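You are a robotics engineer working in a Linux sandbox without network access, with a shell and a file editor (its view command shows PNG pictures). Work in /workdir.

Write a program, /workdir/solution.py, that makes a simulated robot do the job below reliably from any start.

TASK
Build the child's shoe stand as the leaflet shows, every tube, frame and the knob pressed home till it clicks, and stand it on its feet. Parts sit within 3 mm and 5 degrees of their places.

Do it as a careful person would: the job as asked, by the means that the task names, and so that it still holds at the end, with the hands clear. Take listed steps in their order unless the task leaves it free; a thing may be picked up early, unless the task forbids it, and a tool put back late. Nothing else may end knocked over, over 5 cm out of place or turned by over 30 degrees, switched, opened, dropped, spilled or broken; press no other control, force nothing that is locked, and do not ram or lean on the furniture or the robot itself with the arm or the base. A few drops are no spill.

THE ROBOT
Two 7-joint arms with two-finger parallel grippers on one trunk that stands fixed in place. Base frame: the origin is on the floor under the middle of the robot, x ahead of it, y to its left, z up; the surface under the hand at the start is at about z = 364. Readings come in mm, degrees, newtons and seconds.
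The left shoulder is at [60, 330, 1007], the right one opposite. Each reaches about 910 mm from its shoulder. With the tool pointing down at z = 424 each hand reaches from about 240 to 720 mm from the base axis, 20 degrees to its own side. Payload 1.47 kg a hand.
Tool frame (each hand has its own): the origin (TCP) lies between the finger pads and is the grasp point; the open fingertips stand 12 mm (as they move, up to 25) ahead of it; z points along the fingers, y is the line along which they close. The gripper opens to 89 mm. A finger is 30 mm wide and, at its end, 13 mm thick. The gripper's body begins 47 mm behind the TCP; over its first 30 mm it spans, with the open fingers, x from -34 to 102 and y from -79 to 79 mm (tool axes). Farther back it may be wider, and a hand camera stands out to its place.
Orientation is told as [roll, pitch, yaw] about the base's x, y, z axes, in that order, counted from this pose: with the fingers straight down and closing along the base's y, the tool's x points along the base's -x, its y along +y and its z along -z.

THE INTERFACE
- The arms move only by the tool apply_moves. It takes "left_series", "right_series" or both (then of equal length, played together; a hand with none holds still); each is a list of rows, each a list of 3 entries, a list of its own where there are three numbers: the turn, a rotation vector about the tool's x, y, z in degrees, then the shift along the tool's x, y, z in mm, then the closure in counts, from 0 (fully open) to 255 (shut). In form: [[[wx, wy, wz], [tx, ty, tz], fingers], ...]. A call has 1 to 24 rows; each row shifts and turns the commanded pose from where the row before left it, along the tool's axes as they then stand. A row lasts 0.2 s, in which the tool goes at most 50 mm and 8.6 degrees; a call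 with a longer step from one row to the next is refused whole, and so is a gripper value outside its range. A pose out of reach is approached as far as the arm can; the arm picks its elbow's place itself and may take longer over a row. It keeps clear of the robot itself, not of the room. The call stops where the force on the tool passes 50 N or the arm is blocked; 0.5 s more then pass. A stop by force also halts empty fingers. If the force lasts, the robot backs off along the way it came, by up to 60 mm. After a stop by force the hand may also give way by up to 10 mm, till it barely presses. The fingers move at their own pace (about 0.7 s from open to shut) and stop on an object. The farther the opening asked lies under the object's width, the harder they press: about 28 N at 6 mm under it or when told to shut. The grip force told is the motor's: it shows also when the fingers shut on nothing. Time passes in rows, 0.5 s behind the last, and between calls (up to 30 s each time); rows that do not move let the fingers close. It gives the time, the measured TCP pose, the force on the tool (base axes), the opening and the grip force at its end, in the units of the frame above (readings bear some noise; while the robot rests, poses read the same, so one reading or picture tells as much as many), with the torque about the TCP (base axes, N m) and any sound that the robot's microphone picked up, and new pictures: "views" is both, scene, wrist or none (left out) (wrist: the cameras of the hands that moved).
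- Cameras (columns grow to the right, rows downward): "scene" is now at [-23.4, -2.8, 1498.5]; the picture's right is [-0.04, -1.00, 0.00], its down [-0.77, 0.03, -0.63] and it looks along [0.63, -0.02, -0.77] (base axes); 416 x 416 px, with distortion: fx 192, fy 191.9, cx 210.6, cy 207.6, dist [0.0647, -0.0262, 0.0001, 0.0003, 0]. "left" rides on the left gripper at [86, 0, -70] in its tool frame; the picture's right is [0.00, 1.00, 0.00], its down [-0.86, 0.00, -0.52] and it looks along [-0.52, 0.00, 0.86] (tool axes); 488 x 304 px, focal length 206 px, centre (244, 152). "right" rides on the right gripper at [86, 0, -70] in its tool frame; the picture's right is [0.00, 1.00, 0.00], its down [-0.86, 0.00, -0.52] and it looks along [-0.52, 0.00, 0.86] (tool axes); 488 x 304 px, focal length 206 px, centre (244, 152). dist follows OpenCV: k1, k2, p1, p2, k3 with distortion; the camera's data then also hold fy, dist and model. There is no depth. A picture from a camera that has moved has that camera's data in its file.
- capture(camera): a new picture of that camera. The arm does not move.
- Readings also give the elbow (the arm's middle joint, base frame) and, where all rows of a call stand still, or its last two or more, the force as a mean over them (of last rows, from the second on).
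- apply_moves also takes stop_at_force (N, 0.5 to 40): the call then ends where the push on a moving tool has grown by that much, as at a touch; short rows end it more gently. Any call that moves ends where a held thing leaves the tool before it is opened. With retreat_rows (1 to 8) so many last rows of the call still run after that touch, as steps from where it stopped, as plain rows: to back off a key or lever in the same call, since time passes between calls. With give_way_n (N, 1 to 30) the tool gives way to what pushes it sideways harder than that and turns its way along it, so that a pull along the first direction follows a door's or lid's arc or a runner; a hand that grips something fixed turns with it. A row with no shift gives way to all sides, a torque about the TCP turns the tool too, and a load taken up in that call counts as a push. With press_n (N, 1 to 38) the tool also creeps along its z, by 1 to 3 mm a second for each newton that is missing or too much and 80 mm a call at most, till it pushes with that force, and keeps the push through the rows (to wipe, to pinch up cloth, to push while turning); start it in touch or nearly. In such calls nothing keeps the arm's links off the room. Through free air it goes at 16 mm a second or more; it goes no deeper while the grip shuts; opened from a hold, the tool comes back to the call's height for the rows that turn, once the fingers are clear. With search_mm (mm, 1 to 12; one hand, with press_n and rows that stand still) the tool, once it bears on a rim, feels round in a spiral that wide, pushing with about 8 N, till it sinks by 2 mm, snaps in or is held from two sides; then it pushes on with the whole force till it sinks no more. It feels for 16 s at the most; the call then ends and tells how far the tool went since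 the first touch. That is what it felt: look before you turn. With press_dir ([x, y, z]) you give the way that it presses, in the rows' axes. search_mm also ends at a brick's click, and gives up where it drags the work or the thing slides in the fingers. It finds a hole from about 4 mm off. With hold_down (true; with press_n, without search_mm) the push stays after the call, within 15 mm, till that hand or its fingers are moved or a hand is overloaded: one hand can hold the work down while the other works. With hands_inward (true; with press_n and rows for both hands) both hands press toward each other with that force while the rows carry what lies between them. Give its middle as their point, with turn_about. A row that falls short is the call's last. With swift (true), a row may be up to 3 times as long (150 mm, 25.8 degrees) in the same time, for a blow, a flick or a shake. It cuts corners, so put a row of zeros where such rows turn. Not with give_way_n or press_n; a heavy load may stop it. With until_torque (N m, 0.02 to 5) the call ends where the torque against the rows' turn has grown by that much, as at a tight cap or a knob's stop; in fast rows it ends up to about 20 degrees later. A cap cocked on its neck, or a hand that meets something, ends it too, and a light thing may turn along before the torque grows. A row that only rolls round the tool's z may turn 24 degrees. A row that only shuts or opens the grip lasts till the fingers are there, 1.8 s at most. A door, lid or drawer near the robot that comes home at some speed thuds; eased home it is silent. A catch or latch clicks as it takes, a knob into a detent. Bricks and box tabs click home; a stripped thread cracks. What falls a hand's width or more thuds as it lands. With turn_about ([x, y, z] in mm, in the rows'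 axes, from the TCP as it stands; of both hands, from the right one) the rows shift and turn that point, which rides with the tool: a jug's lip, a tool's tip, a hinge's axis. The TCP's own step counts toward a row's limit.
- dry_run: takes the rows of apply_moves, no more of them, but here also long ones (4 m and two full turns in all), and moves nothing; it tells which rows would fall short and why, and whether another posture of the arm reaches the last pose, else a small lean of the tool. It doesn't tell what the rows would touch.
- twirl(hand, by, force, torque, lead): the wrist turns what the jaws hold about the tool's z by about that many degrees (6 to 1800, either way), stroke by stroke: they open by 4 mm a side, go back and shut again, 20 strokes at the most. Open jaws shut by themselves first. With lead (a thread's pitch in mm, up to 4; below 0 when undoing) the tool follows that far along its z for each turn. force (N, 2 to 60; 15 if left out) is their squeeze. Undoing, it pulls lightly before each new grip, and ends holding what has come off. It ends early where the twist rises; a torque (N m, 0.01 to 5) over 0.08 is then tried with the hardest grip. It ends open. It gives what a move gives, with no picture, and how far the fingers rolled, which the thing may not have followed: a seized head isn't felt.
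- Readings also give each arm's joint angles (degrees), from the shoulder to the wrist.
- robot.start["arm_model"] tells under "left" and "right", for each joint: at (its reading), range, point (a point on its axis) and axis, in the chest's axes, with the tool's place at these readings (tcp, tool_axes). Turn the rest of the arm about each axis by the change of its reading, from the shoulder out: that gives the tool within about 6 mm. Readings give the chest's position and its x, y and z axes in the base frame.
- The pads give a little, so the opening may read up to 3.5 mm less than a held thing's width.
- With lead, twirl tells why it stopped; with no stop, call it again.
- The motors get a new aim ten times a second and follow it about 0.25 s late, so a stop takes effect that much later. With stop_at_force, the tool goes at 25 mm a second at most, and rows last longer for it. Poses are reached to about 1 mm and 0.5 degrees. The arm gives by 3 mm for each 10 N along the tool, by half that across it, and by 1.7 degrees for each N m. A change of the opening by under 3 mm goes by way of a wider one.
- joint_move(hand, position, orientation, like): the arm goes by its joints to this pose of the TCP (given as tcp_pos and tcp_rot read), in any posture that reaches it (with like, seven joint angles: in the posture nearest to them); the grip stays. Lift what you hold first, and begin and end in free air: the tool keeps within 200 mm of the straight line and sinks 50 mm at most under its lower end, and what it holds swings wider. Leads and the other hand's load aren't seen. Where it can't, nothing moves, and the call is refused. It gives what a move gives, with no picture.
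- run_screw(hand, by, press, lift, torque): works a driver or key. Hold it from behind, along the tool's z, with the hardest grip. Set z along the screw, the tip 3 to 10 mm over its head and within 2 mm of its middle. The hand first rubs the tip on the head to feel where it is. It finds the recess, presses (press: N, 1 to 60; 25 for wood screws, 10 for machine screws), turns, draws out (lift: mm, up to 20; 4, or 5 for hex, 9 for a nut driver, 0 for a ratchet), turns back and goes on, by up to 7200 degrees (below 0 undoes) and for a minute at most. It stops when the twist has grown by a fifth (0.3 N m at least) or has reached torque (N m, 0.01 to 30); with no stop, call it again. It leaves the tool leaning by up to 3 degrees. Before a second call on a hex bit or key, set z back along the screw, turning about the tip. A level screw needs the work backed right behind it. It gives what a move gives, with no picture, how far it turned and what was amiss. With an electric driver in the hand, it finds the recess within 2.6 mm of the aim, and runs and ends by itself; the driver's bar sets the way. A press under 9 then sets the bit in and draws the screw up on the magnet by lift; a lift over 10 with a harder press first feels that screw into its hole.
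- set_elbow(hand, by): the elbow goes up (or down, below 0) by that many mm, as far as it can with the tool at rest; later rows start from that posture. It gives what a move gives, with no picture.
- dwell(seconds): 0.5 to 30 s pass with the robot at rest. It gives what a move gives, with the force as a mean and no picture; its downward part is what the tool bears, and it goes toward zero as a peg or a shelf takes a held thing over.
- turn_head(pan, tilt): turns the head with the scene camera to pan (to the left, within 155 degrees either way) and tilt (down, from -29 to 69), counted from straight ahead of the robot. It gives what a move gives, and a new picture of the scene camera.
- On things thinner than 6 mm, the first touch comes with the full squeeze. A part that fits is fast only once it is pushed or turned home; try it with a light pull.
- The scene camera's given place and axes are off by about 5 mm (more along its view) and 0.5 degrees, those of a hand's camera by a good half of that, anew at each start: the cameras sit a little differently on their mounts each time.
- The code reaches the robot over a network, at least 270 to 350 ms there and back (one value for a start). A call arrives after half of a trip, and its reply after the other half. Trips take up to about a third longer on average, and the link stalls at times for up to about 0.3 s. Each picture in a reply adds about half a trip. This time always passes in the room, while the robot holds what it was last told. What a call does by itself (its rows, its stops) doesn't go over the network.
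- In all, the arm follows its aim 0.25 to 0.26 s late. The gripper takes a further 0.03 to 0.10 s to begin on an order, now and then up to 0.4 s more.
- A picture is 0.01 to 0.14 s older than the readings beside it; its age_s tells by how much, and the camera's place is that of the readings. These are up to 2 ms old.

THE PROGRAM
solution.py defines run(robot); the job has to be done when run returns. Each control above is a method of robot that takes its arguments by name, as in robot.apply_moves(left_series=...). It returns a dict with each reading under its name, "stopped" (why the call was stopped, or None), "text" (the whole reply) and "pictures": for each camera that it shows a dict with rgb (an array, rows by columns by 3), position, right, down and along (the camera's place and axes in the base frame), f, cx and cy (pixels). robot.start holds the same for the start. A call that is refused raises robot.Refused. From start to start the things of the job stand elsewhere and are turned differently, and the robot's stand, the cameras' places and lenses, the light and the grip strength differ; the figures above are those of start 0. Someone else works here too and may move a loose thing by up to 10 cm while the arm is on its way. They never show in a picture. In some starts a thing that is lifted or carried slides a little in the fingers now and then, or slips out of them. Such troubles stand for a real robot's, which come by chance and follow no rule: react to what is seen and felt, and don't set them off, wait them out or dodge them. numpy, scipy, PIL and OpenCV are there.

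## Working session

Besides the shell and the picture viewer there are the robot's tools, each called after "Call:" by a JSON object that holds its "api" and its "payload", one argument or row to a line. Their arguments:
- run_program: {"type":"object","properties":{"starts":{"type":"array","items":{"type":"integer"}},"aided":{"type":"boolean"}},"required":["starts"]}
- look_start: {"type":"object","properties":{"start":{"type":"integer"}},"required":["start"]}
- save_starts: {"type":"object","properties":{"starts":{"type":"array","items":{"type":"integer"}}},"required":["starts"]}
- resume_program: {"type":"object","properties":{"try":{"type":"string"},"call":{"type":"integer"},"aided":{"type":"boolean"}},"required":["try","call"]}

Start 0 reads:
clock: 0.0
left_tcp_pos: [446.3, 218.1, 987.5]
left_tcp_rot: [0.0, 0.0, 0.0]
left_force: [-0.1, -0.1, -0.6]
left_ft_torque: [-0.02, 0.03, 0.0]
left_opening: 88.7
left_gripper_force: 0.0
left_joint angles: [80.7, -26.7, -56.1, 126.8, -23.3, 70.4, -144.1]
left_elbow: [83.7, 440.8, 1281.6]
right_tcp_pos: [509.0, -762.0, 988.4]
right_tcp_rot: [0.0, 0.0, 0.0]
right_force: [0.7, -0.1, -0.1]
right_ft_torque: [0.01, 0.02, -0.03]
right_opening: 89.0
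right_gripper_force: 0.0
right_joint angles: [-41.0, 31.0, -4.2, 71.1, 2.2, 77.9, 134.9]
right_elbow: [202.0, -458.7, 1231.8]
chest position: [0.0, -0.1, 1006.9]
chest axes: [[1.0, 0.0, 0.0], [0.0, 1.0, 0.0], [0.0, 0.0, 1.0]]
head pan, tilt: [-2.0, 50.6]
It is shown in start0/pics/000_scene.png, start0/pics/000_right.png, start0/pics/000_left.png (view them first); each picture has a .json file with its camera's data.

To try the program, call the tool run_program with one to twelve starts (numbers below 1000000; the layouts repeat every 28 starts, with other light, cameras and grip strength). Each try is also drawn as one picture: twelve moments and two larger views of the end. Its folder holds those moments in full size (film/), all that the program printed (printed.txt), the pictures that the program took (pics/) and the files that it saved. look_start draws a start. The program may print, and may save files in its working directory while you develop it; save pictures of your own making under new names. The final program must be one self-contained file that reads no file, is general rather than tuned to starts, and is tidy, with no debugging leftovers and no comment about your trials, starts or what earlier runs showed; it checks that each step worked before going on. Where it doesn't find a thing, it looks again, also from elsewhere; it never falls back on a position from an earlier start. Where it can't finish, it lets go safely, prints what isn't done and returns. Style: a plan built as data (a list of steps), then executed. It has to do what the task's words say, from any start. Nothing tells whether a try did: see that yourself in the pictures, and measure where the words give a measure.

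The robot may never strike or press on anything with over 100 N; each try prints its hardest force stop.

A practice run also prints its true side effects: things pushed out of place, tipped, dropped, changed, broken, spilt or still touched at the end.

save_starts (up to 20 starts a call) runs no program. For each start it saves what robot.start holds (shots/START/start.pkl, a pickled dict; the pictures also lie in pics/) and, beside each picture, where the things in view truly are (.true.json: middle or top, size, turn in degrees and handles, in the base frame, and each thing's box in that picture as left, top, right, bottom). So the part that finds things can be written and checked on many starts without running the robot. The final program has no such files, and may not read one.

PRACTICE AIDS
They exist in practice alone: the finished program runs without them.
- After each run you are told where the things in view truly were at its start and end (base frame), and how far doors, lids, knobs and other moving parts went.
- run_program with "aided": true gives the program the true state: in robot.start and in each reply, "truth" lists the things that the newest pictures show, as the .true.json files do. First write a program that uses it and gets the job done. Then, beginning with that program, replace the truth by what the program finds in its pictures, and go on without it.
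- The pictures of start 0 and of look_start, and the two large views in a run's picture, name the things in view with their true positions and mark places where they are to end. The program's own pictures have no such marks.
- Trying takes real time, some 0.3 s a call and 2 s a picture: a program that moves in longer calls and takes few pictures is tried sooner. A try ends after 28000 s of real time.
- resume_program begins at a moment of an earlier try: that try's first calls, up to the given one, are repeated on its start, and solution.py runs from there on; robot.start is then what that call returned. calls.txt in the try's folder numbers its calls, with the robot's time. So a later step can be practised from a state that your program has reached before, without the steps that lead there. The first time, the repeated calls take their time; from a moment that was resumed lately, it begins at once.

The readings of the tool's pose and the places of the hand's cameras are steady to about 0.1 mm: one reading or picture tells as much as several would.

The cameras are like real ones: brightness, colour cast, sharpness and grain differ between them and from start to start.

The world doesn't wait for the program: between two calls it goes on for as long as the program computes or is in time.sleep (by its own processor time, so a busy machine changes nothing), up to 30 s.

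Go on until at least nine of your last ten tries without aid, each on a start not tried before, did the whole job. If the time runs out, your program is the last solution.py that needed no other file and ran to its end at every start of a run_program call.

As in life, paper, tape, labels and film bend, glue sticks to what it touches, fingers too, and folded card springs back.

```bash
cd /workdir; ls -laR . | head -50; nproc; free -g; python3 -V; cat start0/pics/*.json
```

```text
.:
total 16
drwxr-xr-x  4 agent agent 4096 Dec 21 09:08 .
drwxr-xr-x 22 root  root  4096 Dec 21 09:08 ..
drwxr-xr-x  2 agent agent 4096 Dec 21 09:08 pics
drwxr-xr-x  3 agent agent 4096 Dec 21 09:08 start0

./pics:
total 8
drwxr-xr-x 2 agent agent 4096 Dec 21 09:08 .
drwxr-xr-x 4 agent agent 4096 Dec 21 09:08 ..

./start0:
total 12
drwxr-xr-x 3 agent agent 4096 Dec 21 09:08 .
drwxr-xr-x 4 agent agent 4096 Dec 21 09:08 ..
drwxr-xr-x 2 agent agent 4096 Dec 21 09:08 pics

./start0/pics:
total 644
drwxr-xr-x 2 agent agent   4096 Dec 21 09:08 .
drwxr-xr-x 3 agent agent   4096 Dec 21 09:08 ..
-rw-r--r-- 1 agent agent    191 Jan  1  1970 000_left.json
-rw-r--r-- 1 agent agent 210055 Jan  1  1970 000_left.png
-rw-r--r-- 1 agent agent    194 Jan  1  1970 000_right.json
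-rw-r--r-- 1 agent agent 195342 Jan  1  1970 000_right.png
-rw-r--r-- 1 agent agent    274 Jan  1  1970 000_scene.json
-rw-r--r-- 1 agent agent 225843 Jan  1  1970 000_scene.png
2
               total        used        free      shared  buff/cache   available
Mem:               3           0           3           0           0           3
Swap:              0           0           0
Python 3.13.15
{"position": [359.7, 218.9, 1056.3], "right": [-0.0009, 1.0, 0.0004], "down": [0.855, 0.0006, 0.5186], "along": [0.5186, 0.0008, -0.855], "f": 205.5, "cx": 244.0, "cy": 152.0, "age_s": 0.031}{"position": [423.3, -761.1, 1058.5], "right": [-0.0007, 1.0, 0.0005], "down": [0.8549, 0.0004, 0.5187], "along": [0.5187, 0.0007, -0.8549], "f": 205.5, "cx": 244.0, "cy": 152.0, "age_s": 0.028}{"position": [-23.4, -2.8, 1498.5], "right": [-0.0355, -0.9994, 0.0], "down": [-0.7726, 0.0274, -0.6343], "along": [0.6339, -0.0225, -0.7731], "f": 192.0, "cx": 210.6, "cy": 207.6, "fy": 191.9, "dist": [0.0647, -0.0262, 0.0001, 0.0003, 0], "model": "radial", "age_s": 0.027}
```

View /workdir/start0/pics/000_scene.png

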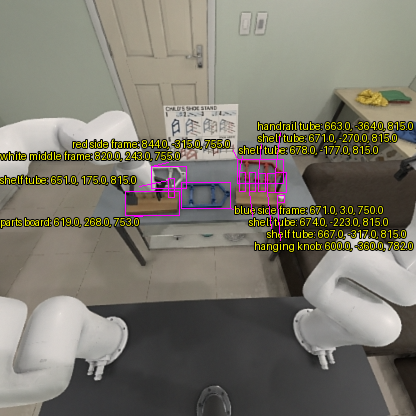

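View /workdir/start0/pics/000_left.png

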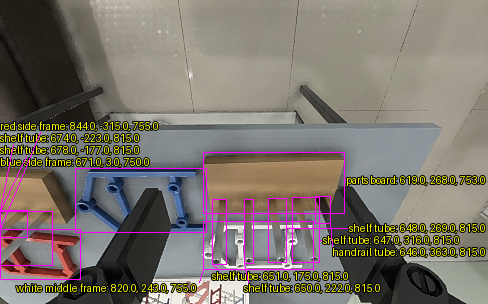

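View /workdir/start0/pics/000_right.png

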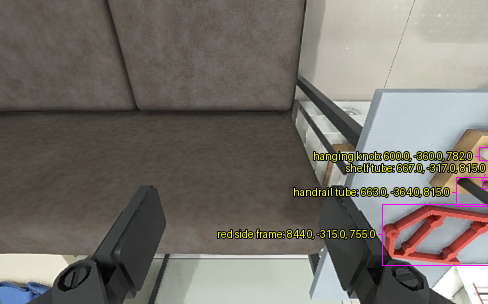

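Call:
{"api": "save_starts", "payload": {
  "starts": [0,1,2,3,4,5,6,7,8,9,10,11,12,13]
}}

```text
shots/0: start.pkl, pics/000_scene.true.json, pics/000_right.true.json, pics/000_left.true.json
shots/1: start.pkl, pics/000_scene.true.json, pics/000_right.true.json, pics/000_left.true.json
shots/2: start.pkl, pics/000_scene.true.json, pics/000_right.true.json, pics/000_left.true.json
shots/3: start.pkl, pics/000_scene.true.json, pics/000_right.true.json, pics/000_left.true.json
shots/4: start.pkl, pics/000_scene.true.json, pics/000_right.true.json, pics/000_left.true.json
shots/5: start.pkl, pics/000_scene.true.json, pics/000_right.true.json, pics/000_left.true.json
shots/6: start.pkl, pics/000_scene.true.json, pics/000_right.true.json, pics/000_left.true.json
shots/7: start.pkl, pics/000_scene.true.json, pics/000_right.true.json, pics/000_left.true.json
shots/8: start.pkl, pics/000_scene.true.json, pics/000_right.true.json, pics/000_left.true.json
shots/9: start.pkl, pics/000_scene.true.json, pics/000_right.true.json, pics/000_left.true.json
shots/10: start.pkl, pics/000_scene.true.json, pics/000_right.true.json, pics/000_left.true.json
shots/11: start.pkl, pics/000_scene.true.json, pics/000_right.true.json, pics/000_left.true.json
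shots/12: start.pkl, pics/000_scene.true.json, pics/000_right.true.json, pics/000_left.true.json
shots/13: start.pkl, pics/000_scene.true.json, pics/000_right.true.json, pics/000_left.true.json
```

Call:
{"api": "look_start", "payload": {
  "start": 1
}}

```text
clock: 0.0
left_tcp_pos: [443.4, 133.0, 1049.1]
left_tcp_rot: [0.0, 0.0, 0.0]
left_force: [0.4, -0.4, -0.2]
left_ft_torque: [-0.01, 0.03, 0.0]
left_opening: 88.5
left_gripper_force: 0.0
left_joint angles: [54.6, -10.4, -25.0, 113.5, -4.5, 76.0, -148.9]
left_elbow: [74.4, 347.9, 1306.7]
right_tcp_pos: [599.5, -210.5, 983.0]
right_tcp_rot: [0.0, 0.0, 0.0]
right_force: [0.8, 0.2, 0.4]
right_ft_torque: [0.0, 0.05, 0.02]
right_opening: 89.1
right_gripper_force: 0.0
right_joint angles: [-28.7, 21.8, 49.3, 94.4, -17.3, 71.8, -155.9]
right_elbow: [203.5, -363.5, 1265.4]
chest position: [0.1, -0.0, 1007.0]
chest axes: [[1.0, 0.0, 0.0], [0.0, 1.0, 0.0], [0.0, 0.0, 1.0]]
head pan, tilt: [6.0, 38.9]
pictures: runs/002_start1/pics/000_scene.png, runs/002_start1/pics/000_right.png, runs/002_start1/pics/000_left.png
```

```bash
cd /workdir; for f in shots/0/pics/*.true.json; do echo $f; cat $f; echo; done; python3 -c "
import pickle
d=pickle.load(open('shots/0/start.pkl','rb'))
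for k,v in d.items():
    if k=='pictures':
        for c,p in v.items(): print(c,{a:(b if a!='rgb' else b.shape) for a,b in p.items()})
    else: print(k,repr(v))
"; pip list 2>/dev/null
```

```text
shots/0/pics/000_left.true.json
{"time_s": 0.0, "things": [{"name": "blue side frame", "centre": [671.0, 3.0, 750.0], "size": [250.0, 168.0, 20.0], "yaw": -90.0, "tilt": 0, "foot_top_z": [740.0, 760.0], "box": [75, 168, 206, 232]}, {"name": "shelf tube", "centre": [651.0, 175.0, 815.0], "size": [13.0, 13.0, 140.0], "yaw": -88.0, "tilt": 0, "foot_top_z": [745.0, 885.0], "box": [212, 199, 226, 264]}, {"name": "shelf tube", "centre": [650.0, 222.0, 815.0], "size": [13.0, 13.0, 140.0], "yaw": -88.0, "tilt": 0, "foot_top_z": [745.0, 885.0], "box": [244, 199, 253, 263]}, {"name": "shelf tube", "centre": [648.0, 269.0, 815.0], "size": [13.0, 13.0, 140.0], "yaw": -88.0, "tilt": 0, "foot_top_z": [745.0, 885.0], "box": [268, 198, 286, 262]}, {"name": "shelf tube", "centre": [647.0, 316.0, 815.0], "size": [13.0, 13.0, 140.0], "yaw": -88.0, "tilt": 0, "foot_top_z": [745.0, 885.0], "box": [292, 197, 319, 262]}, {"name": "handrail tube", "centre": [646.0, 363.0, 815.0], "size": [18.0, 18.0, 140.0], "yaw": -88.0, "tilt": 0, "foot_top_z": [745.0, 885.0], "box": [315, 196, 330, 223]}, {"name": "white middle frame", "centre": [820.0, 243.0, 755.0], "size": [250.0, 168.0, 30.0], "yaw": -90.0, "tilt": 0, "foot_top_z": [740.0, 770.0], "box": [203, 221, 313, 269]}, {"name": "shelf tube", "centre": [678.0, -177.0, 815.0], "size": [13.0, 13.0, 140.0], "yaw": -95.0, "tilt": 0, "foot_top_z": [745.0, 885.0], "box": [0, 211, 52, 265]}, {"name": "shelf tube", "centre": [674.0, -223.0, 815.0], "size": [13.0, 13.0, 140.0], "yaw": -95.0, "tilt": 0, "foot_top_z": [745.0, 885.0], "box": [0, 210, 27, 237]},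 {"name": "shelf tube", "centre": [671.0, -270.0, 815.0], "size": [13.0, 13.0, 140.0], "yaw": -95.0, "tilt": 0, "foot_top_z": [745.0, 885.0]}, {"name": "shelf tube", "centre": [667.0, -317.0, 815.0], "size": [13.0, 13.0, 140.0], "yaw": -95.0, "tilt": 0, "foot_top_z": [745.0, 885.0]}, {"name": "handrail tube", "centre": [663.0, -364.0, 815.0], "size": [18.0, 18.0, 140.0], "yaw": -95.0, "tilt": 0, "foot_top_z": [745.0, 885.0]}, {"name": "red side frame", "centre": [844.0, -315.0, 755.0], "size": [250.0, 168.0, 29.0], "yaw": -101.0, "tilt": 0, "foot_top_z": [740.0, 769.0], "box": [0, 229, 80, 279]}, {"name": "hanging knob", "centre": [600.0, -360.0, 782.0], "size": [28.0, 28.0, 30.0], "yaw": -34.0, "tilt": 0, "foot_top_z": [767.0, 797.0]}, {"name": "parts board", "centre": [619.0, 268.0, 753.0], "size": [240.0, 120.0, 27.0], "yaw": -88.0, "tilt": 0, "foot_top_z": [740.0, 767.0], "box": [203, 152, 344, 213]}]}
shots/0/pics/000_right.true.json
{"time_s": 0.0, "things": [{"name": "blue side frame", "centre": [671.0, 3.0, 750.0], "size": [250.0, 168.0, 20.0], "yaw": -90.0, "tilt": 0, "foot_top_z": [740.0, 760.0]}, {"name": "shelf tube", "centre": [651.0, 175.0, 815.0], "size": [13.0, 13.0, 140.0], "yaw": -88.0, "tilt": 0, "foot_top_z": [745.0, 885.0]}, {"name": "shelf tube", "centre": [650.0, 222.0, 815.0], "size": [13.0, 13.0, 140.0], "yaw": -88.0, "tilt": 0, "foot_top_z": [745.0, 885.0]}, {"name": "shelf tube", "centre": [648.0, 269.0, 815.0], "size": [13.0, 13.0, 140.0], "yaw": -88.0, "tilt": 0, "foot_top_z": [745.0, 885.0]}, {"name": "shelf tube", "centre": [647.0, 316.0, 815.0], "size": [13.0, 13.0, 140.0], "yaw": -88.0, "tilt": 0, "foot_top_z": [745.0, 885.0]}, {"name": "handrail tube", "centre": [646.0, 363.0, 815.0], "size": [18.0, 18.0, 140.0], "yaw": -88.0, "tilt": 0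, "foot_top_z": [745.0, 885.0]}, {"name": "white middle frame", "centre": [820.0, 243.0, 755.0], "size": [250.0, 168.0, 30.0], "yaw": -90.0, "tilt": 0, "foot_top_z": [740.0, 770.0]}, {"name": "shelf tube", "centre": [678.0, -177.0, 815.0], "size": [13.0, 13.0, 140.0], "yaw": -95.0, "tilt": 0, "foot_top_z": [745.0, 885.0]}, {"name": "shelf tube", "centre": [674.0, -223.0, 815.0], "size": [13.0, 13.0, 140.0], "yaw": -95.0, "tilt": 0, "foot_top_z": [745.0, 885.0]}, {"name": "shelf tube", "centre": [671.0, -270.0, 815.0], "size": [13.0, 13.0, 140.0], "yaw": -95.0, "tilt": 0, "foot_top_z": [745.0, 885.0]}, {"name": "shelf tube", "centre": [667.0, -317.0, 815.0], "size": [13.0, 13.0, 140.0], "yaw": -95.0, "tilt": 0, "foot_top_z": [745.0, 885.0], "box": [482, 180, 488, 188]}, {"name": "handrail tube", "centre": [663.0, -364.0, 815.0], "size": [18.0, 18.0, 140.0], "yaw": -95.0, "tilt": 0, "foot_top_z": [745.0, 885.0], "box": [456, 177, 488, 206]}, {"name": "red side frame", "centre": [844.0, -315.0, 755.0], "size": [250.0, 168.0, 29.0], "yaw": -101.0, "tilt": 0, "foot_top_z": [740.0, 769.0], "box": [382, 204, 488, 265]}, {"name": "hanging knob", "centre": [600.0, -360.0, 782.0], "size": [28.0, 28.0, 30.0], "yaw": -34.0, "tilt": 0, "foot_top_z": [767.0, 797.0], "box": [479, 147, 488, 160]}, {"name": "parts board", "centre": [619.0, 268.0, 753.0], "size": [240.0, 120.0, 27.0], "yaw": -88.0, "tilt": 0, "foot_top_z": [740.0, 767.0]}]}
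shots/0/pics/000_scene.true.json
{"time_s": 0.0, "things": [{"name": "blue side frame", "centre": [671.0, 3.0, 750.0], "size": [250.0, 168.0, 20.0], "yaw": -90.0, "tilt": 0, "foot_top_z": [740.0, 760.0], "box": [181, 182, 230, 208]}, {"name": "shelf tube", "centre": [651.0, 175.0, 815.0], "size": [13.0, 13.0, 140.0], "yaw": -88.0, "tilt": 0, "foot_top_z": [745.0, 885.0], "box": [168, 178, 174, 197]}, {"name": "shelf tube", "centre": [650.0, 222.0, 815.0], "size": [13.0, 13.0, 140.0], "yaw": -88.0, "tilt": 0, "foot_top_z": [745.0, 885.0]}, {"name": "shelf tube", "centre": [648.0, 269.0, 815.0], "size": [13.0, 13.0, 140.0], "yaw": -88.0, "tilt": 0, "foot_top_z": [745.0, 885.0]}, {"name": "shelf tube", "centre": [647.0, 316.0, 815.0], "size": [13.0, 13.0, 140.0], "yaw": -88.0, "tilt": 0, "foot_top_z": [745.0, 885.0]}, {"name": "handrail tube", "centre": [646.0, 363.0, 815.0], "size": [18.0, 18.0, 140.0], "yaw": -88.0, "tilt": 0, "foot_top_z": [745.0, 885.0]}, {"name": "white middle frame", "centre": [820.0, 243.0, 755.0], "size": [250.0, 168.0, 30.0], "yaw": -90.0, "tilt": 0, "foot_top_z": [740.0, 770.0], "box": [151, 166, 186, 188]}, {"name": "shelf tube", "centre": [678.0, -177.0, 815.0], "size": [13.0, 13.0, 140.0], "yaw": -95.0, "tilt": 0, "foot_top_z": [745.0, 885.0], "box": [239, 172, 245, 191]}, {"name": "shelf tube", "centre": [674.0, -223.0, 815.0], "size": [13.0, 13.0, 140.0], "yaw": -95.0, "tilt": 0, "foot_top_z": [745.0, 885.0], "box": [249, 172, 255, 191]}, {"name": "shelf tube", "centre": [671.0, -270.0, 815.0], "size": [13.0, 13.0, 140.0], "yaw": -95.0, "tilt": 0, "foot_top_z": [745.0, 885.0], "box": [258, 173, 265, 191]}, {"name": "shelf tube", "centre": [667.0, -317.0, 815.0], "size": [13.0, 13.0, 140.0], "yaw": -95.0, "tilt": 0, "foot_top_z": [745.0, 885.0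], "box": [267, 173, 275, 192]}, {"name": "handrail tube", "centre": [663.0, -364.0, 815.0], "size": [18.0, 18.0, 140.0], "yaw": -95.0, "tilt": 0, "foot_top_z": [745.0, 885.0], "box": [275, 172, 286, 192]}, {"name": "red side frame", "centre": [844.0, -315.0, 755.0], "size": [250.0, 168.0, 29.0], "yaw": -101.0, "tilt": 0, "foot_top_z": [740.0, 769.0], "box": [237, 159, 283, 183]}, {"name": "hanging knob", "centre": [600.0, -360.0, 782.0], "size": [28.0, 28.0, 30.0], "yaw": -34.0, "tilt": 0, "foot_top_z": [767.0, 797.0], "box": [277, 195, 284, 202]}, {"name": "parts board", "centre": [619.0, 268.0, 753.0], "size": [240.0, 120.0, 27.0], "yaw": -88.0, "tilt": 0, "foot_top_z": [740.0, 767.0], "box": [125, 191, 179, 215]}]}
stopped None
text 'clock: 0.0\nleft_tcp_pos: [446.3, 218.1, 987.5]\nleft_tcp_rot: [0.0, 0.0, 0.0]\nleft_force: [-0.1, -0.1, -0.6]\nleft_ft_torque: [-0.02, 0.03, 0.0]\nleft_opening: 88.7\nleft_gripper_force: 0.0\nleft_joint angles: [80.7, -26.7, -56.1, 126.8, -23.3, 70.4, -144.1]\nleft_elbow: [83.7, 440.8, 1281.6]\nright_tcp_pos: [509.0, -762.0, 988.4]\nright_tcp_rot: [0.0, 0.0, 0.0]\nright_force: [0.7, -0.1, -0.1]\nright_ft_torque: [0.01, 0.02, -0.03]\nright_opening: 89.0\nright_gripper_force: 0.0\nright_joint angles: [-41.0, 31.0, -4.2, 71.1, 2.2, 77.9, 134.9]\nright_elbow: [202.0, -458.7, 1231.8]\nchest position: [0.0, -0.1, 1006.9]\nchest axes: [[1.0, 0.0, 0.0], [0.0, 1.0, 0.0], [0.0, 0.0, 1.0]]\nhead pan, tilt: [-2.0, 50.6]'
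clock 0.0
left_tcp_pos [446.3, 218.1, 987.5]
left_tcp_rot [0.0, 0.0, 0.0]
left_force [-0.1, -0.1, -0.6]
left_ft_torque [-0.02, 0.03, 0.0]
left_opening 88.7
left_gripper_force 0.0
left_joint angles [80.7, -26.7, -56.1, 126.8, -23.3, 70.4, -144.1]
left_elbow [83.7, 440.8, 1281.6]
right_tcp_pos [509.0, -762.0, 988.4]
right_tcp_rot [0.0, 0.0, 0.0]
right_force [0.7, -0.1, -0.1]
right_ft_torque [0.01, 0.02, -0.03]
right_opening 89.0
right_gripper_force 0.0
right_joint angles [-41.0, 31.0, -4.2, 71.1, 2.2, 77.9, 134.9]
right_elbow [202.0, -458.7, 1231.8]
chest position [0.0, -0.1, 1006.9]
chest axes [[1.0, 0.0, 0.0], [0.0, 1.0, 0.0], [0.0, 0.0, 1.0]]
head pan, tilt [-2.0, 50.6]
scene {'position': array([ -23.4,   -2.8, 1498.5]), 'right': array([-0.0355, -0.9994,  0.    ]), 'down': array([-0.7726,  0.0274, -0.6343]), 'along': array([ 0.6339, -0.0225, -0.7731]), 'f': 192.0, 'cx': 210.6, 'cy': 207.6, 'fy': 191.9, 'dist': array([ 0.0647, -0.0262,  0.0001,  0.0003,  0.    ]), 'model': 'radial', 'age_s': 0.027, 'rgb': (416, 416, 3)}
right {'position': array([ 423.3, -761.1, 1058.5]), 'right': array([-7.e-04,  1.e+00,  5.e-04]), 'down': array([8.549e-01, 4.000e-04, 5.187e-01]), 'along': array([ 5.187e-01,  7.000e-04, -8.549e-01]), 'f': 205.5, 'cx': 244.0, 'cy': 152.0, 'age_s': 0.028, 'rgb': (304, 488, 3)}
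left {'position': array([ 359.7,  218.9, 1056.3]), 'right': array([-9.e-04,  1.e+00,  4.e-04]), 'down': array([8.550e-01, 6.000e-04, 5.186e-01]), 'along': array([ 5.186e-01,  8.000e-04, -8.550e-01]), 'f': 205.5, 'cx': 244.0, 'cy': 152.0, 'age_s': 0.031, 'rgb': (304, 488, 3)}
arm_model {'left': {'at': [80.73, -26.72, -56.08, 126.84, -23.34, 70.44, -144.08], 'range': [[-175.0, 175.0], [-116.0, 118.0], [-175.0, 175.0], [-3.0, 181.0], [-175.0, 175.0], [-95.0, 178.0], [-175.0, 175.0]], 'point': [[60.0, 330.0, 0.0], [60.0, 330.0, 0.0], [38.8, 460.0, 261.7], [86.0, 441.2, 274.9], [384.7, 262.8, 227.3], [384.7, 262.8, 227.3], [446.2, 218.2, 130.3]], 'axis': [[0.0, 0.0, -1.0], [0.9869, 0.1611, 0.0], [0.0725, -0.4438, -0.8932], [0.4313, 0.8214, -0.3731], [-0.7632, 0.5528, 0.3347], [0.5867, 0.8098, 0.0002], [-0.0002, -0.0001, 1.0]], 'slides': [False, False, False, False, False, False, False], 'tcp': [446.3, 218.2, -19.5], 'tool_axes': [[-1.0, 0.0, -0.0002], [0.0, 1.0, 0.0001], [0.0002, 0.0001, -1.0]]}, 'right': {'at': [-41.01, 31.04, -4.22, 71.1, 2.22, 77.93, 134.9], 'range': [[-175.0, 175.0], [-116.0, 118.0], [-175.0, 175.0], [-3.0, 181.0], [-175.0, 175.0], [-95.0, 178.0], [-175.0, 175.0]], 'point': [[60.0, -330.0, 0.0], [60.0, -330.0, 0.0], [174.0, -429.1, 251.0], [205.3, -461.5, 224.0], [455.3, -708.1, 228.2], [455.3, -708.1, 228.2], [509.0, -761.9, 131.2]], 'axis': [[0.0, 0.0, 1.0], [0.6562, 0.7546, 0.0], [0.3891, -0.3384, 0.8568], [0.702, 0.7112, -0.0379], [0.6904, -0.6926, -0.2091], [0.7082, 0.706, 0.0], [0.0, 0.0, -1.0]], 'slides': [False, False, False, False, False, False, False], 'tcp': [509.0, -761.9, -18.6], 'tool_axes': [[-1.0, -0.0001, 0.0], [-0.0001, 1.0, 0.0], [0.0, 0.0, -1.0]]}}
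```

View /workdir/runs/002_start1/pics/000_scene.png

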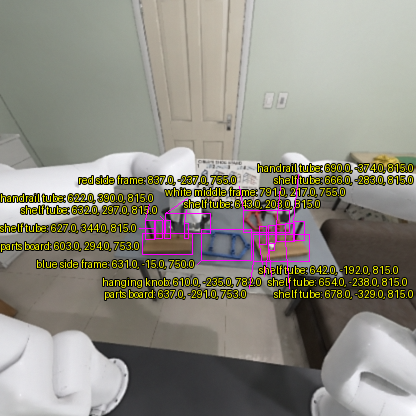

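View /workdir/runs/002_start1/pics/000_right.png

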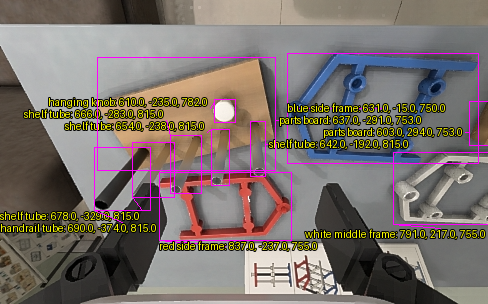

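Call:
{"api": "save_starts", "payload": {
  "starts": [14,15,16,17,18,19,20,21,22,23,24,25,26,27]
}}

```text
shots/14: start.pkl, pics/000_scene.true.json, pics/000_right.true.json, pics/000_left.true.json
shots/15: start.pkl, pics/000_scene.true.json, pics/000_right.true.json, pics/000_left.true.json
shots/16: start.pkl, pics/000_scene.true.json, pics/000_right.true.json, pics/000_left.true.json
shots/17: start.pkl, pics/000_scene.true.json, pics/000_right.true.json, pics/000_left.true.json
shots/18: start.pkl, pics/000_scene.true.json, pics/000_right.true.json, pics/000_left.true.json
shots/19: start.pkl, pics/000_scene.true.json, pics/000_right.true.json, pics/000_left.true.json
shots/20: start.pkl, pics/000_scene.true.json, pics/000_right.true.json, pics/000_left.true.json
shots/21: start.pkl, pics/000_scene.true.json, pics/000_right.true.json, pics/000_left.true.json
shots/22: start.pkl, pics/000_scene.true.json, pics/000_right.true.json, pics/000_left.true.json
shots/23: start.pkl, pics/000_scene.true.json, pics/000_right.true.json, pics/000_left.true.json
shots/24: start.pkl, pics/000_scene.true.json, pics/000_right.true.json, pics/000_left.true.json
shots/25: start.pkl, pics/000_scene.true.json, pics/000_right.true.json, pics/000_left.true.json
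shots/26: start.pkl, pics/000_scene.true.json, pics/000_right.true.json, pics/000_left.true.json
shots/27: start.pkl, pics/000_scene.true.json, pics/000_right.true.json, pics/000_left.true.json
```

```bash
cd /workdir; mkdir -p dev; cat > dev/lay.py <<'E'
import pickle,json,glob,numpy as np,cv2
ims=[]
for s in range(28):
    d=pickle.load(open(f'shots/{s}/start.pkl','rb'))
    th={}
    for c in ('scene','left','right'):
        for t in json.load(open(f'shots/{s}/pics/000_{c}.true.json'))['things']:
            th[(t['name'],tuple(t['centre']))]=t
    print('---',s,'L',d['left_tcp_pos'],d['left_tcp_rot'],'R',d['right_tcp_pos'],d['right_tcp_rot'],d['head pan, tilt'],d['chest position'])
    for k,t in sorted(th.items()):
        if 'shelf' in t['name']: continue
        print('    ',t['name'],t['centre'],t['size'],t['yaw'],t['tilt'])
    ims.append(d['pictures']['scene']['rgb'][90:290,90:330])
m=np.vstack([np.hstack(ims[i*7:i*7+7]) for i in range(4)])
cv2.imwrite('dev/m.png',m[...,::-1])
E
python3 dev/lay.py
```

```text
--- 0 L [446.3, 218.1, 987.5] [0.0, 0.0, 0.0] R [509.0, -762.0, 988.4] [0.0, 0.0, 0.0] [-2.0, 50.6] [0.0, -0.1, 1006.9]
     blue side frame [671.0, 3.0, 750.0] [250.0, 168.0, 20.0] -90.0 0
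     handrail tube [646.0, 363.0, 815.0] [18.0, 18.0, 140.0] -88.0 0
     handrail tube [663.0, -364.0, 815.0] [18.0, 18.0, 140.0] -95.0 0
     hanging knob [600.0, -360.0, 782.0] [28.0, 28.0, 30.0] -34.0 0
     parts board [619.0, 268.0, 753.0] [240.0, 120.0, 27.0] -88.0 0
     red side frame [844.0, -315.0, 755.0] [250.0, 168.0, 29.0] -101.0 0
     white middle frame [820.0, 243.0, 755.0] [250.0, 168.0, 30.0] -90.0 0
--- 1 L [443.4, 133.0, 1049.1] [0.0, 0.0, 0.0] R [599.5, -210.5, 983.0] [0.0, 0.0, 0.0] [6.0, 38.9] [0.1, -0.0, 1007.0]
     blue side frame [631.0, -15.0, 750.0] [250.0, 168.0, 20.0] -93.0 0
     handrail tube [622.0, 390.0, 815.0] [18.0, 18.0, 140.0] -84.0 0
     handrail tube [690.0, -374.0, 815.0] [18.0, 18.0, 140.0] -75.0 0
     hanging knob [610.0, -235.0, 782.0] [28.0, 28.0, 30.0] 84.0 0
     parts board [603.0, 294.0, 753.0] [240.0, 120.0, 27.0] -84.0 0
     parts board [637.0, -291.0, 753.0] [240.0, 120.0, 27.0] -75.0 0
     red side frame [837.0, -237.0, 755.0] [250.0, 168.0, 29.0] 95.0 0
     white middle frame [791.0, 217.0, 755.0] [250.0, 168.0, 30.0] -93.0 0
--- 2 L [477.2, 634.0, 1052.0] [0.0, 0.0, 0.0] R [379.0, -265.5, 1059.9] [0.0, 0.0, 0.0] [-7.2, 36.9] [-0.1, 0.0, 1007.0]
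     blue side frame [695.0, -86.0, 750.0] [250.0, 168.0, 20.0] -91.0 0
     handrail tube [624.0, 277.0, 815.0] [18.0, 18.0, 140.0] -85.0 0
     handrail tube [669.0, -455.0, 815.0] [18.0, 18.0, 140.0] -85.0 0
     hanging knob [617.0, -301.0, 782.0] [28.0, 28.0, 30.0] 140.0 0
     parts board [632.0, -364.0, 753.0] [240.0, 120.0, 27.0] -85.0 0
     red side frame [837.0, -329.0, 755.0] [250.0, 168.0, 29.0] -91.0 0
     white middle frame [848.0, 151.0, 755.0] [250.0, 168.0, 30.0] -91.0 0
--- 3 L [440.0, 679.1, 1003.0] [0.0, 0.0, 0.0] R [351.2, -605.0, 1041.7] [0.0, 0.0, 0.0] [-2.5, 44.3] [0.1, 0.1, 1007.1]
     blue side frame [685.0, -9.0, 750.0] [250.0, 168.0, 20.0] -3.0 0
     handrail tube [660.0, 373.0, 815.0] [18.0, 18.0, 140.0] -100.0 0
     handrail tube [662.0, -372.0, 815.0] [18.0, 18.0, 140.0] -92.0 0
     hanging knob [600.0, -192.0, 782.0] [28.0, 28.0, 30.0] -137.0 0
     red side frame [857.0, -258.0, 755.0] [250.0, 168.0, 29.0] -106.0 0
     white middle frame [808.0, 245.0, 755.0] [250.0, 168.0, 30.0] -90.0 0
--- 4 L [464.5, 650.6, 1005.4] [0.0, 0.0, 0.0] R [330.4, -625.5, 1009.3] [0.0, 0.0, 0.0] [-6.9, 50.5] [-0.1, 0.3, 1007.0]
     blue side frame [687.0, -67.0, 750.0] [250.0, 168.0, 20.0] -88.0 0
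     handrail tube [657.0, -432.0, 815.0] [18.0, 18.0, 140.0] -92.0 0
     handrail tube [661.0, 341.0, 815.0] [18.0, 18.0, 140.0] -86.0 0
     hanging knob [603.0, -432.0, 782.0] [28.0, 28.0, 30.0] 146.0 0
     red side frame [842.0, -302.0, 755.0] [250.0, 168.0, 29.0] -88.0 0
     white middle frame [828.0, 178.0, 755.0] [250.0, 168.0, 30.0] -88.0 0
--- 5 L [374.8, 577.4, 1083.0] [0.0, 0.0, 0.0] R [329.4, -626.6, 1015.8] [0.0, 0.0, 0.0] [1.2, 34.4] [-0.1, 0.2, 1006.9]
     blue side frame [675.0, -51.0, 750.0] [250.0, 168.0, 20.0] -93.0 0
     handrail tube [629.0, 321.0, 815.0] [18.0, 18.0, 140.0] -84.0 0
     handrail tube [660.0, -419.0, 815.0] [18.0, 18.0, 140.0] -90.0 0
     hanging knob [597.0, -419.0, 782.0] [28.0, 28.0, 30.0] 46.0 0
     red side frame [826.0, -342.0, 755.0] [250.0, 168.0, 29.0] 71.0 0
     white middle frame [835.0, 181.0, 755.0] [250.0, 168.0, 30.0] -93.0 0
--- 6 L [410.1, 214.7, 1055.1] [0.0, 0.0, 0.0] R [354.4, -601.1, 1067.2] [0.0, 0.0, 0.0] [-4.2, 54.0] [0.1, 0.0, 1007.1]
     blue side frame [673.0, 6.0, 750.0] [250.0, 168.0, 20.0] -90.0 0
     handrail tube [660.0, -369.0, 815.0] [18.0, 18.0, 140.0] -90.0 0
     handrail tube [670.0, 370.0, 815.0] [18.0, 18.0, 140.0] -92.0 0
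     hanging knob [591.0, -298.0, 782.0] [28.0, 28.0, 30.0] 74.0 0
     parts board [636.0, 278.0, 753.0] [240.0, 120.0, 27.0] -92.0 0
     red side frame [823.0, -233.0, 755.0] [250.0, 168.0, 29.0] -90.0 0
     white middle frame [820.0, 247.0, 755.0] [250.0, 168.0, 30.0] -90.0 0
--- 7 L [443.0, 676.2, 1028.3] [0.0, 0.0, 0.0] R [348.8, -607.4, 1066.7] [0.0, 0.0, 0.0] [-2.3, 51.8] [-0.2, -0.1, 1007.0]
     blue side frame [677.0, -9.0, 750.0] [250.0, 168.0, 20.0] -87.0 0
     handrail tube [641.0, 364.0, 815.0] [18.0, 18.0, 140.0] -96.0 0
     handrail tube [660.0, -369.0, 815.0] [18.0, 18.0, 140.0] -90.0 0
     hanging knob [606.0, -272.0, 782.0] [28.0, 28.0, 30.0] -4.0 0
     red side frame [840.0, -350.0, 755.0] [250.0, 168.0, 29.0] -96.0 0
     white middle frame [817.0, 309.0, 755.0] [250.0, 168.0, 30.0] 102.0 0
--- 8 L [512.2, 758.8, 984.1] [0.0, 0.0, 0.0] R [355.4, -600.3, 1046.8] [0.0, 0.0, 0.0] [4.0, 56.5] [0.1, -0.0, 1007.0]
     blue side frame [617.0, 24.0, 750.0] [250.0, 168.0, 20.0] 88.0 0
     handrail tube [651.0, 386.0, 815.0] [18.0, 18.0, 140.0] -98.0 0
     handrail tube [676.0, -355.0, 815.0] [18.0, 18.0, 140.0] -85.0 0
     hanging knob [628.0, -258.0, 782.0] [28.0, 28.0, 30.0] -179.0 0
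     red side frame [808.0, -235.0, 755.0] [250.0, 168.0, 29.0] -90.0 0
     white middle frame [840.0, 191.0, 755.0] [250.0, 168.0, 30.0] 97.0 0
--- 9 L [479.3, 631.0, 1002.5] [0.0, 0.0, 0.0] R [474.9, -341.1, 1011.4] [0.0, 0.0, 0.0] [-4.9, 45.6] [-0.1, -0.1, 1007.0]
     blue side frame [691.0, -96.0, 750.0] [250.0, 168.0, 20.0] -88.0 0
     handrail tube [662.0, 271.0, 815.0] [18.0, 18.0, 140.0] -91.0 0
     handrail tube [666.0, -458.0, 815.0] [18.0, 18.0, 140.0] -92.0 0
     hanging knob [621.0, -302.0, 782.0] [28.0, 28.0, 30.0] -141.0 0
     parts board [640.0, -363.0, 753.0] [240.0, 120.0, 27.0] -92.0 0
     red side frame [847.0, -330.0, 755.0] [250.0, 168.0, 29.0] -88.0 0
     white middle frame [830.0, 150.0, 755.0] [250.0, 168.0, 30.0] -88.0 0
--- 10 L [348.6, 608.1, 1024.2] [0.0, 0.0, 0.0] R [443.5, -675.7, 1028.3] [0.0, 0.0, 0.0] [0.1, 36.7] [-0.0, -0.0, 1007.0]
     blue side frame [660.0, 5.0, 750.0] [250.0, 168.0, 20.0] -90.0 0
     handrail tube [663.0, 374.0, 815.0] [18.0, 18.0, 140.0] -94.0 0
     handrail tube [671.0, -363.0, 815.0] [18.0, 18.0, 140.0] -92.0 0
     hanging knob [632.0, -333.0, 782.0] [28.0, 28.0, 30.0] 56.0 0
     red side frame [808.0, -235.0, 755.0] [250.0, 168.0, 29.0] -90.0 0
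     white middle frame [835.0, 283.0, 755.0] [250.0, 168.0, 30.0] 86.0 0
--- 11 L [355.2, 600.8, 1076.8] [0.0, 0.0, 0.0] R [512.5, -758.2, 978.4] [0.0, 0.0, 0.0] [2.7, 48.1] [0.0, -0.1, 1006.9]
     blue side frame [665.0, -12.0, 750.0] [250.0, 168.0, 20.0] -89.0 0
     handrail tube [660.0, -369.0, 815.0] [18.0, 18.0, 140.0] -90.0 0
     handrail tube [661.0, 378.0, 815.0] [18.0, 18.0, 140.0] -88.0 0
     hanging knob [584.0, -170.0, 782.0] [28.0, 28.0, 30.0] 85.0 0
     red side frame [819.0, -248.0, 755.0] [250.0, 168.0, 29.0] -89.0 0
     white middle frame [807.0, 232.0, 755.0] [250.0, 168.0, 30.0] -89.0 0
--- 12 L [349.8, 606.2, 1076.1] [0.0, 0.0, 0.0] R [441.4, -677.7, 988.4] [0.0, 0.0, 0.0] [0.7, 51.5] [0.1, 0.0, 1007.0]
     blue side frame [686.0, 11.0, 750.0] [250.0, 168.0, 20.0] -95.0 0
     handrail tube [659.0, -366.0, 815.0] [18.0, 18.0, 140.0] -93.0 0
     handrail tube [665.0, 392.0, 815.0] [18.0, 18.0, 140.0] -87.0 0
     hanging knob [598.0, -258.0, 782.0] [28.0, 28.0, 30.0] -128.0 0
     red side frame [815.0, -240.0, 755.0] [250.0, 168.0, 29.0] -95.0 0
     white middle frame [852.0, 239.0, 755.0] [250.0, 168.0, 30.0] -95.0 0
--- 13 L [349.8, 606.4, 1076.1] [0.0, 0.0, 0.0] R [356.4, -599.6, 1073.6] [0.0, 0.0, 0.0] [-0.8, 33.2] [-0.1, -0.1, 1007.1]
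     blue side frame [681.0, 7.0, 750.0] [250.0, 168.0, 20.0] -90.0 0
     handrail tube [656.0, 391.0, 815.0] [18.0, 18.0, 140.0] -95.0 0
     handrail tube [666.0, -368.0, 815.0] [18.0, 18.0, 140.0] -90.0 0
     hanging knob [602.0, -314.0, 782.0] [28.0, 28.0, 30.0] 179.0 0
     red side frame [830.0, -233.0, 755.0] [250.0, 168.0, 29.0] -90.0 0
     white middle frame [828.0, 247.0, 755.0] [250.0, 168.0, 30.0] -90.0 0
--- 14 L [353.8, 602.2, 1022.6] [0.0, 0.0, 0.0] R [514.9, -755.8, 986.0] [0.0, 0.0, 0.0] [-1.8, 55.6] [0.0, 0.0, 1007.0]
     blue side frame [681.0, -8.0, 750.0] [250.0, 168.0, 20.0] 176.0 0
     handrail tube [659.0, 386.0, 815.0] [18.0, 18.0, 140.0] -89.0 0
     handrail tube [680.0, -382.0, 815.0] [18.0, 18.0, 140.0] -87.0 0
     hanging knob [598.0, -202.0, 782.0] [28.0, 28.0, 30.0] -22.0 0
     red side frame [823.0, -270.0, 755.0] [250.0, 168.0, 29.0] 92.0 0
     white middle frame [859.0, 272.0, 755.0] [250.0, 168.0, 30.0] 89.0 0
--- 15 L [341.8, 614.6, 1044.9] [0.0, 0.0, 0.0] R [451.4, -666.6, 1018.0] [0.0, 0.0, 0.0] [2.8, 38.9] [0.1, 0.2, 1006.9]
     blue side frame [665.0, 8.0, 750.0] [250.0, 168.0, 20.0] -85.0 0
     handrail tube [631.0, 388.0, 815.0] [18.0, 18.0, 140.0] -82.0 0
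     handrail tube [665.0, -370.0, 815.0] [18.0, 18.0, 140.0] -92.0 0
     hanging knob [614.0, -358.0, 782.0] [28.0, 28.0, 30.0] 165.0 0
     red side frame [834.0, -218.0, 755.0] [250.0, 168.0, 29.0] -85.0 0
     white middle frame [870.0, 359.0, 755.0] [250.0, 168.0, 30.0] -87.0 0
--- 16 L [346.4, 610.1, 1029.0] [0.0, 0.0, 0.0] R [446.1, -672.4, 1010.3] [0.0, 0.0, 0.0] [-1.0, 52.2] [-0.1, -0.0, 1007.0]
     blue side frame [632.0, -2.0, 750.0] [250.0, 168.0, 20.0] -95.0 0
     handrail tube [640.0, 369.0, 815.0] [18.0, 18.0, 140.0] -85.0 0
     handrail tube [695.0, -374.0, 815.0] [18.0, 18.0, 140.0] -77.0 0
     hanging knob [634.0, -279.0, 782.0] [28.0, 28.0, 30.0] 23.0 0
     red side frame [861.0, -245.0, 755.0] [250.0, 168.0, 29.0] 90.0 0
     white middle frame [824.0, 362.0, 755.0] [250.0, 168.0, 30.0] -109.0 0
--- 17 L [444.1, 296.6, 1047.0] [0.0, 0.0, 0.0] R [386.6, -561.6, 1081.6] [0.0, 0.0, 0.0] [-0.5, 45.9] [0.0, -0.1, 1007.1]
     blue side frame [722.0, 105.0, 750.0] [250.0, 168.0, 20.0] -94.0 0
     handrail tube [710.0, -269.0, 815.0] [18.0, 18.0, 140.0] -90.0 0
     handrail tube [722.0, 484.0, 815.0] [18.0, 18.0, 140.0] -97.0 0
     hanging knob [664.0, -81.0, 782.0] [28.0, 28.0, 30.0] 155.0 0
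     parts board [681.0, 395.0, 753.0] [240.0, 120.0, 27.0] -97.0 0
     red side frame [852.0, -145.0, 755.0] [250.0, 168.0, 29.0] -94.0 0
     white middle frame [887.0, 334.0, 755.0] [250.0, 168.0, 30.0] -94.0 0
--- 18 L [442.4, 676.7, 1003.6] [0.0, 0.0, 0.0] R [349.5, -606.7, 1026.4] [0.0, 0.0, 0.0] [-1.8, 53.7] [-0.0, 0.0, 1007.1]
     blue side frame [660.0, 5.0, 750.0] [250.0, 168.0, 20.0] -90.0 0
     handrail tube [648.0, 391.0, 815.0] [18.0, 18.0, 140.0] -82.0 0
     handrail tube [660.0, -369.0, 815.0] [18.0, 18.0, 140.0] -90.0 0
     hanging knob [592.0, -305.0, 782.0] [28.0, 28.0, 30.0] 73.0 0
     red side frame [864.0, -335.0, 755.0] [250.0, 168.0, 29.0] 164.0 0
     white middle frame [808.0, 245.0, 755.0] [250.0, 168.0, 30.0] -90.0 0
--- 19 L [443.0, 675.8, 1012.4] [0.0, 0.0, 0.0] R [348.6, -607.7, 1072.6] [0.0, 0.0, 0.0] [-2.1, 38.8] [-0.0, 0.0, 1007.0]
     blue side frame [641.0, 8.0, 750.0] [250.0, 168.0, 20.0] -91.0 0
     handrail tube [629.0, 373.0, 815.0] [18.0, 18.0, 140.0] -85.0 0
     handrail tube [660.0, -369.0, 815.0] [18.0, 18.0, 140.0] -90.0 0
     hanging knob [586.0, -290.0, 782.0] [28.0, 28.0, 30.0] -65.0 0
     red side frame [811.0, -331.0, 755.0] [250.0, 168.0, 29.0] -79.0 0
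     white middle frame [792.0, 246.0, 755.0] [250.0, 168.0, 30.0] -91.0 0
--- 20 L [300.8, 649.7, 1081.3] [0.0, 0.0, 0.0] R [396.0, -547.9, 1049.5] [0.0, 0.0, 0.0] [7.0, 58.1] [-0.1, -0.0, 1007.0]
     blue side frame [655.0, 101.0, 750.0] [250.0, 168.0, 20.0] -89.0 0
     handrail tube [649.0, 464.0, 815.0] [18.0, 18.0, 140.0] -90.0 0
     handrail tube [670.0, -265.0, 815.0] [18.0, 18.0, 140.0] -91.0 0
     hanging knob [603.0, -143.0, 782.0] [28.0, 28.0, 30.0] -24.0 0
     red side frame [808.0, -135.0, 755.0] [250.0, 168.0, 29.0] -89.0 0
     white middle frame [784.0, 482.0, 755.0] [250.0, 168.0, 30.0] -92.0 0
--- 21 L [350.0, 606.2, 1011.5] [0.0, 0.0, 0.0] R [356.1, -599.9, 1025.4] [0.0, 0.0, 0.0] [-3.5, 43.8] [0.2, -0.1, 1007.0]
     blue side frame [673.0, 4.0, 750.0] [250.0, 168.0, 20.0] -87.0 0
     handrail tube [664.0, -370.0, 815.0] [18.0, 18.0, 140.0] -87.0 0
     handrail tube [664.0, 382.0, 815.0] [18.0, 18.0, 140.0] -99.0 0
     hanging knob [625.0, -329.0, 782.0] [28.0, 28.0, 30.0] -91.0 0
     red side frame [836.0, -226.0, 755.0] [250.0, 168.0, 29.0] -87.0 0
     white middle frame [806.0, 253.0, 755.0] [250.0, 168.0, 30.0] -87.0 0
--- 22 L [441.8, 677.3, 983.6] [0.0, 0.0, 0.0] R [350.0, -606.7, 1022.4] [0.0, 0.0, 0.0] [3.6, 44.0] [-0.0, 0.0, 1007.0]
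     blue side frame [676.0, -3.0, 750.0] [250.0, 168.0, 20.0] -80.0 0
     handrail tube [667.0, 371.0, 815.0] [18.0, 18.0, 140.0] -99.0 0
     handrail tube [694.0, -376.0, 815.0] [18.0, 18.0, 140.0] -82.0 0
     hanging knob [611.0, -329.0, 782.0] [28.0, 28.0, 30.0] -12.0 0
     red side frame [870.0, -341.0, 755.0] [250.0, 168.0, 29.0] 82.0 0
     white middle frame [823.0, 301.0, 755.0] [250.0, 168.0, 30.0] 88.0 0
--- 23 L [473.9, 638.4, 1025.0] [0.0, 0.0, 0.0] R [320.8, -633.8, 1061.1] [0.1, 0.0, 0.0] [-10.6, 54.9] [0.1, -0.1, 1007.1]
     blue side frame [660.0, -95.0, 750.0] [250.0, 168.0, 20.0] -90.0 0
     handrail tube [671.0, -462.0, 815.0] [18.0, 18.0, 140.0] -92.0 0
     handrail tube [679.0, 264.0, 815.0] [18.0, 18.0, 140.0] -106.0 0
     hanging knob [604.0, -339.0, 782.0] [28.0, 28.0, 30.0] -90.0 0
     red side frame [808.0, -335.0, 755.0] [250.0, 168.0, 29.0] -90.0 0
     white middle frame [840.0, 244.0, 755.0] [250.0, 168.0, 30.0] 83.0 0
--- 24 L [329.4, 626.3, 1078.1] [0.0, 0.0, 0.0] R [425.2, -182.8, 1024.5] [0.0, 0.0, 0.0] [7.6, 52.3] [0.2, 0.0, 1007.2]
     blue side frame [663.0, 40.0, 750.0] [250.0, 168.0, 20.0] -85.0 0
     handrail tube [633.0, 429.0, 815.0] [18.0, 18.0, 140.0] -86.0 0
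     handrail tube [669.0, -323.0, 815.0] [18.0, 18.0, 140.0] -91.0 0
     hanging knob [601.0, -126.0, 782.0] [28.0, 28.0, 30.0] 94.0 0
     parts board [640.0, -229.0, 753.0] [240.0, 120.0, 27.0] -91.0 0
     red side frame [833.0, -185.0, 755.0] [250.0, 168.0, 29.0] -85.0 0
     white middle frame [830.0, 357.0, 755.0] [250.0, 168.0, 30.0] 107.0 0
--- 25 L [354.5, 601.5, 1043.8] [0.0, 0.0, 0.0] R [351.8, -604.6, 1029.2] [0.0, 0.0, 0.0] [-0.4, 56.4] [0.0, -0.1, 1007.0]
     blue side frame [656.0, 9.0, 750.0] [250.0, 168.0, 20.0] -83.0 0
     handrail tube [646.0, 384.0, 815.0] [18.0, 18.0, 140.0] -89.0 0
     handrail tube [669.0, -369.0, 815.0] [18.0, 18.0, 140.0] -86.0 0
     hanging knob [595.0, -210.0, 782.0] [28.0, 28.0, 30.0] -86.0 0
     red side frame [834.0, -340.0, 755.0] [250.0, 168.0, 29.0] 83.0 0
     white middle frame [793.0, 285.0, 755.0] [250.0, 168.0, 30.0] 91.0 0
--- 26 L [381.5, 568.9, 1058.1] [0.0, 0.0, 0.0] R [320.7, -633.8, 1060.1] [0.1, 0.0, 0.0] [-3.1, 32.2] [0.1, -0.3, 1006.9]
     blue side frame [694.0, -77.0, 750.0] [250.0, 168.0, 20.0] -92.0 0
     handrail tube [672.0, 289.0, 815.0] [18.0, 18.0, 140.0] -93.0 0
     handrail tube [675.0, -460.0, 815.0] [18.0, 18.0, 140.0] -84.0 0
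     hanging knob [593.0, -375.0, 782.0] [28.0, 28.0, 30.0] 142.0 0
     red side frame [835.0, -321.0, 755.0] [250.0, 168.0, 29.0] -92.0 0
     white middle frame [850.0, 158.0, 755.0] [250.0, 168.0, 30.0] -92.0 0
--- 27 L [473.4, 639.1, 1050.1] [0.0, 0.0, 0.0] R [322.1, -632.9, 998.7] [0.0, 0.0, 0.0] [-5.2, 52.5] [-0.0, 0.1, 1007.0]
     blue side frame [705.0, -78.0, 750.0] [250.0, 168.0, 20.0] -88.0 0
     handrail tube [653.0, 285.0, 815.0] [18.0, 18.0, 140.0] -88.0 0
     handrail tube [668.0, -462.0, 815.0] [18.0, 18.0, 140.0] -88.0 0
     hanging knob [620.0, -452.0, 782.0] [28.0, 28.0, 30.0] -12.0 0
     red side frame [859.0, -313.0, 755.0] [250.0, 168.0, 29.0] -88.0 0
     white middle frame [846.0, 167.0, 755.0] [250.0, 168.0, 30.0] -88.0 0
```

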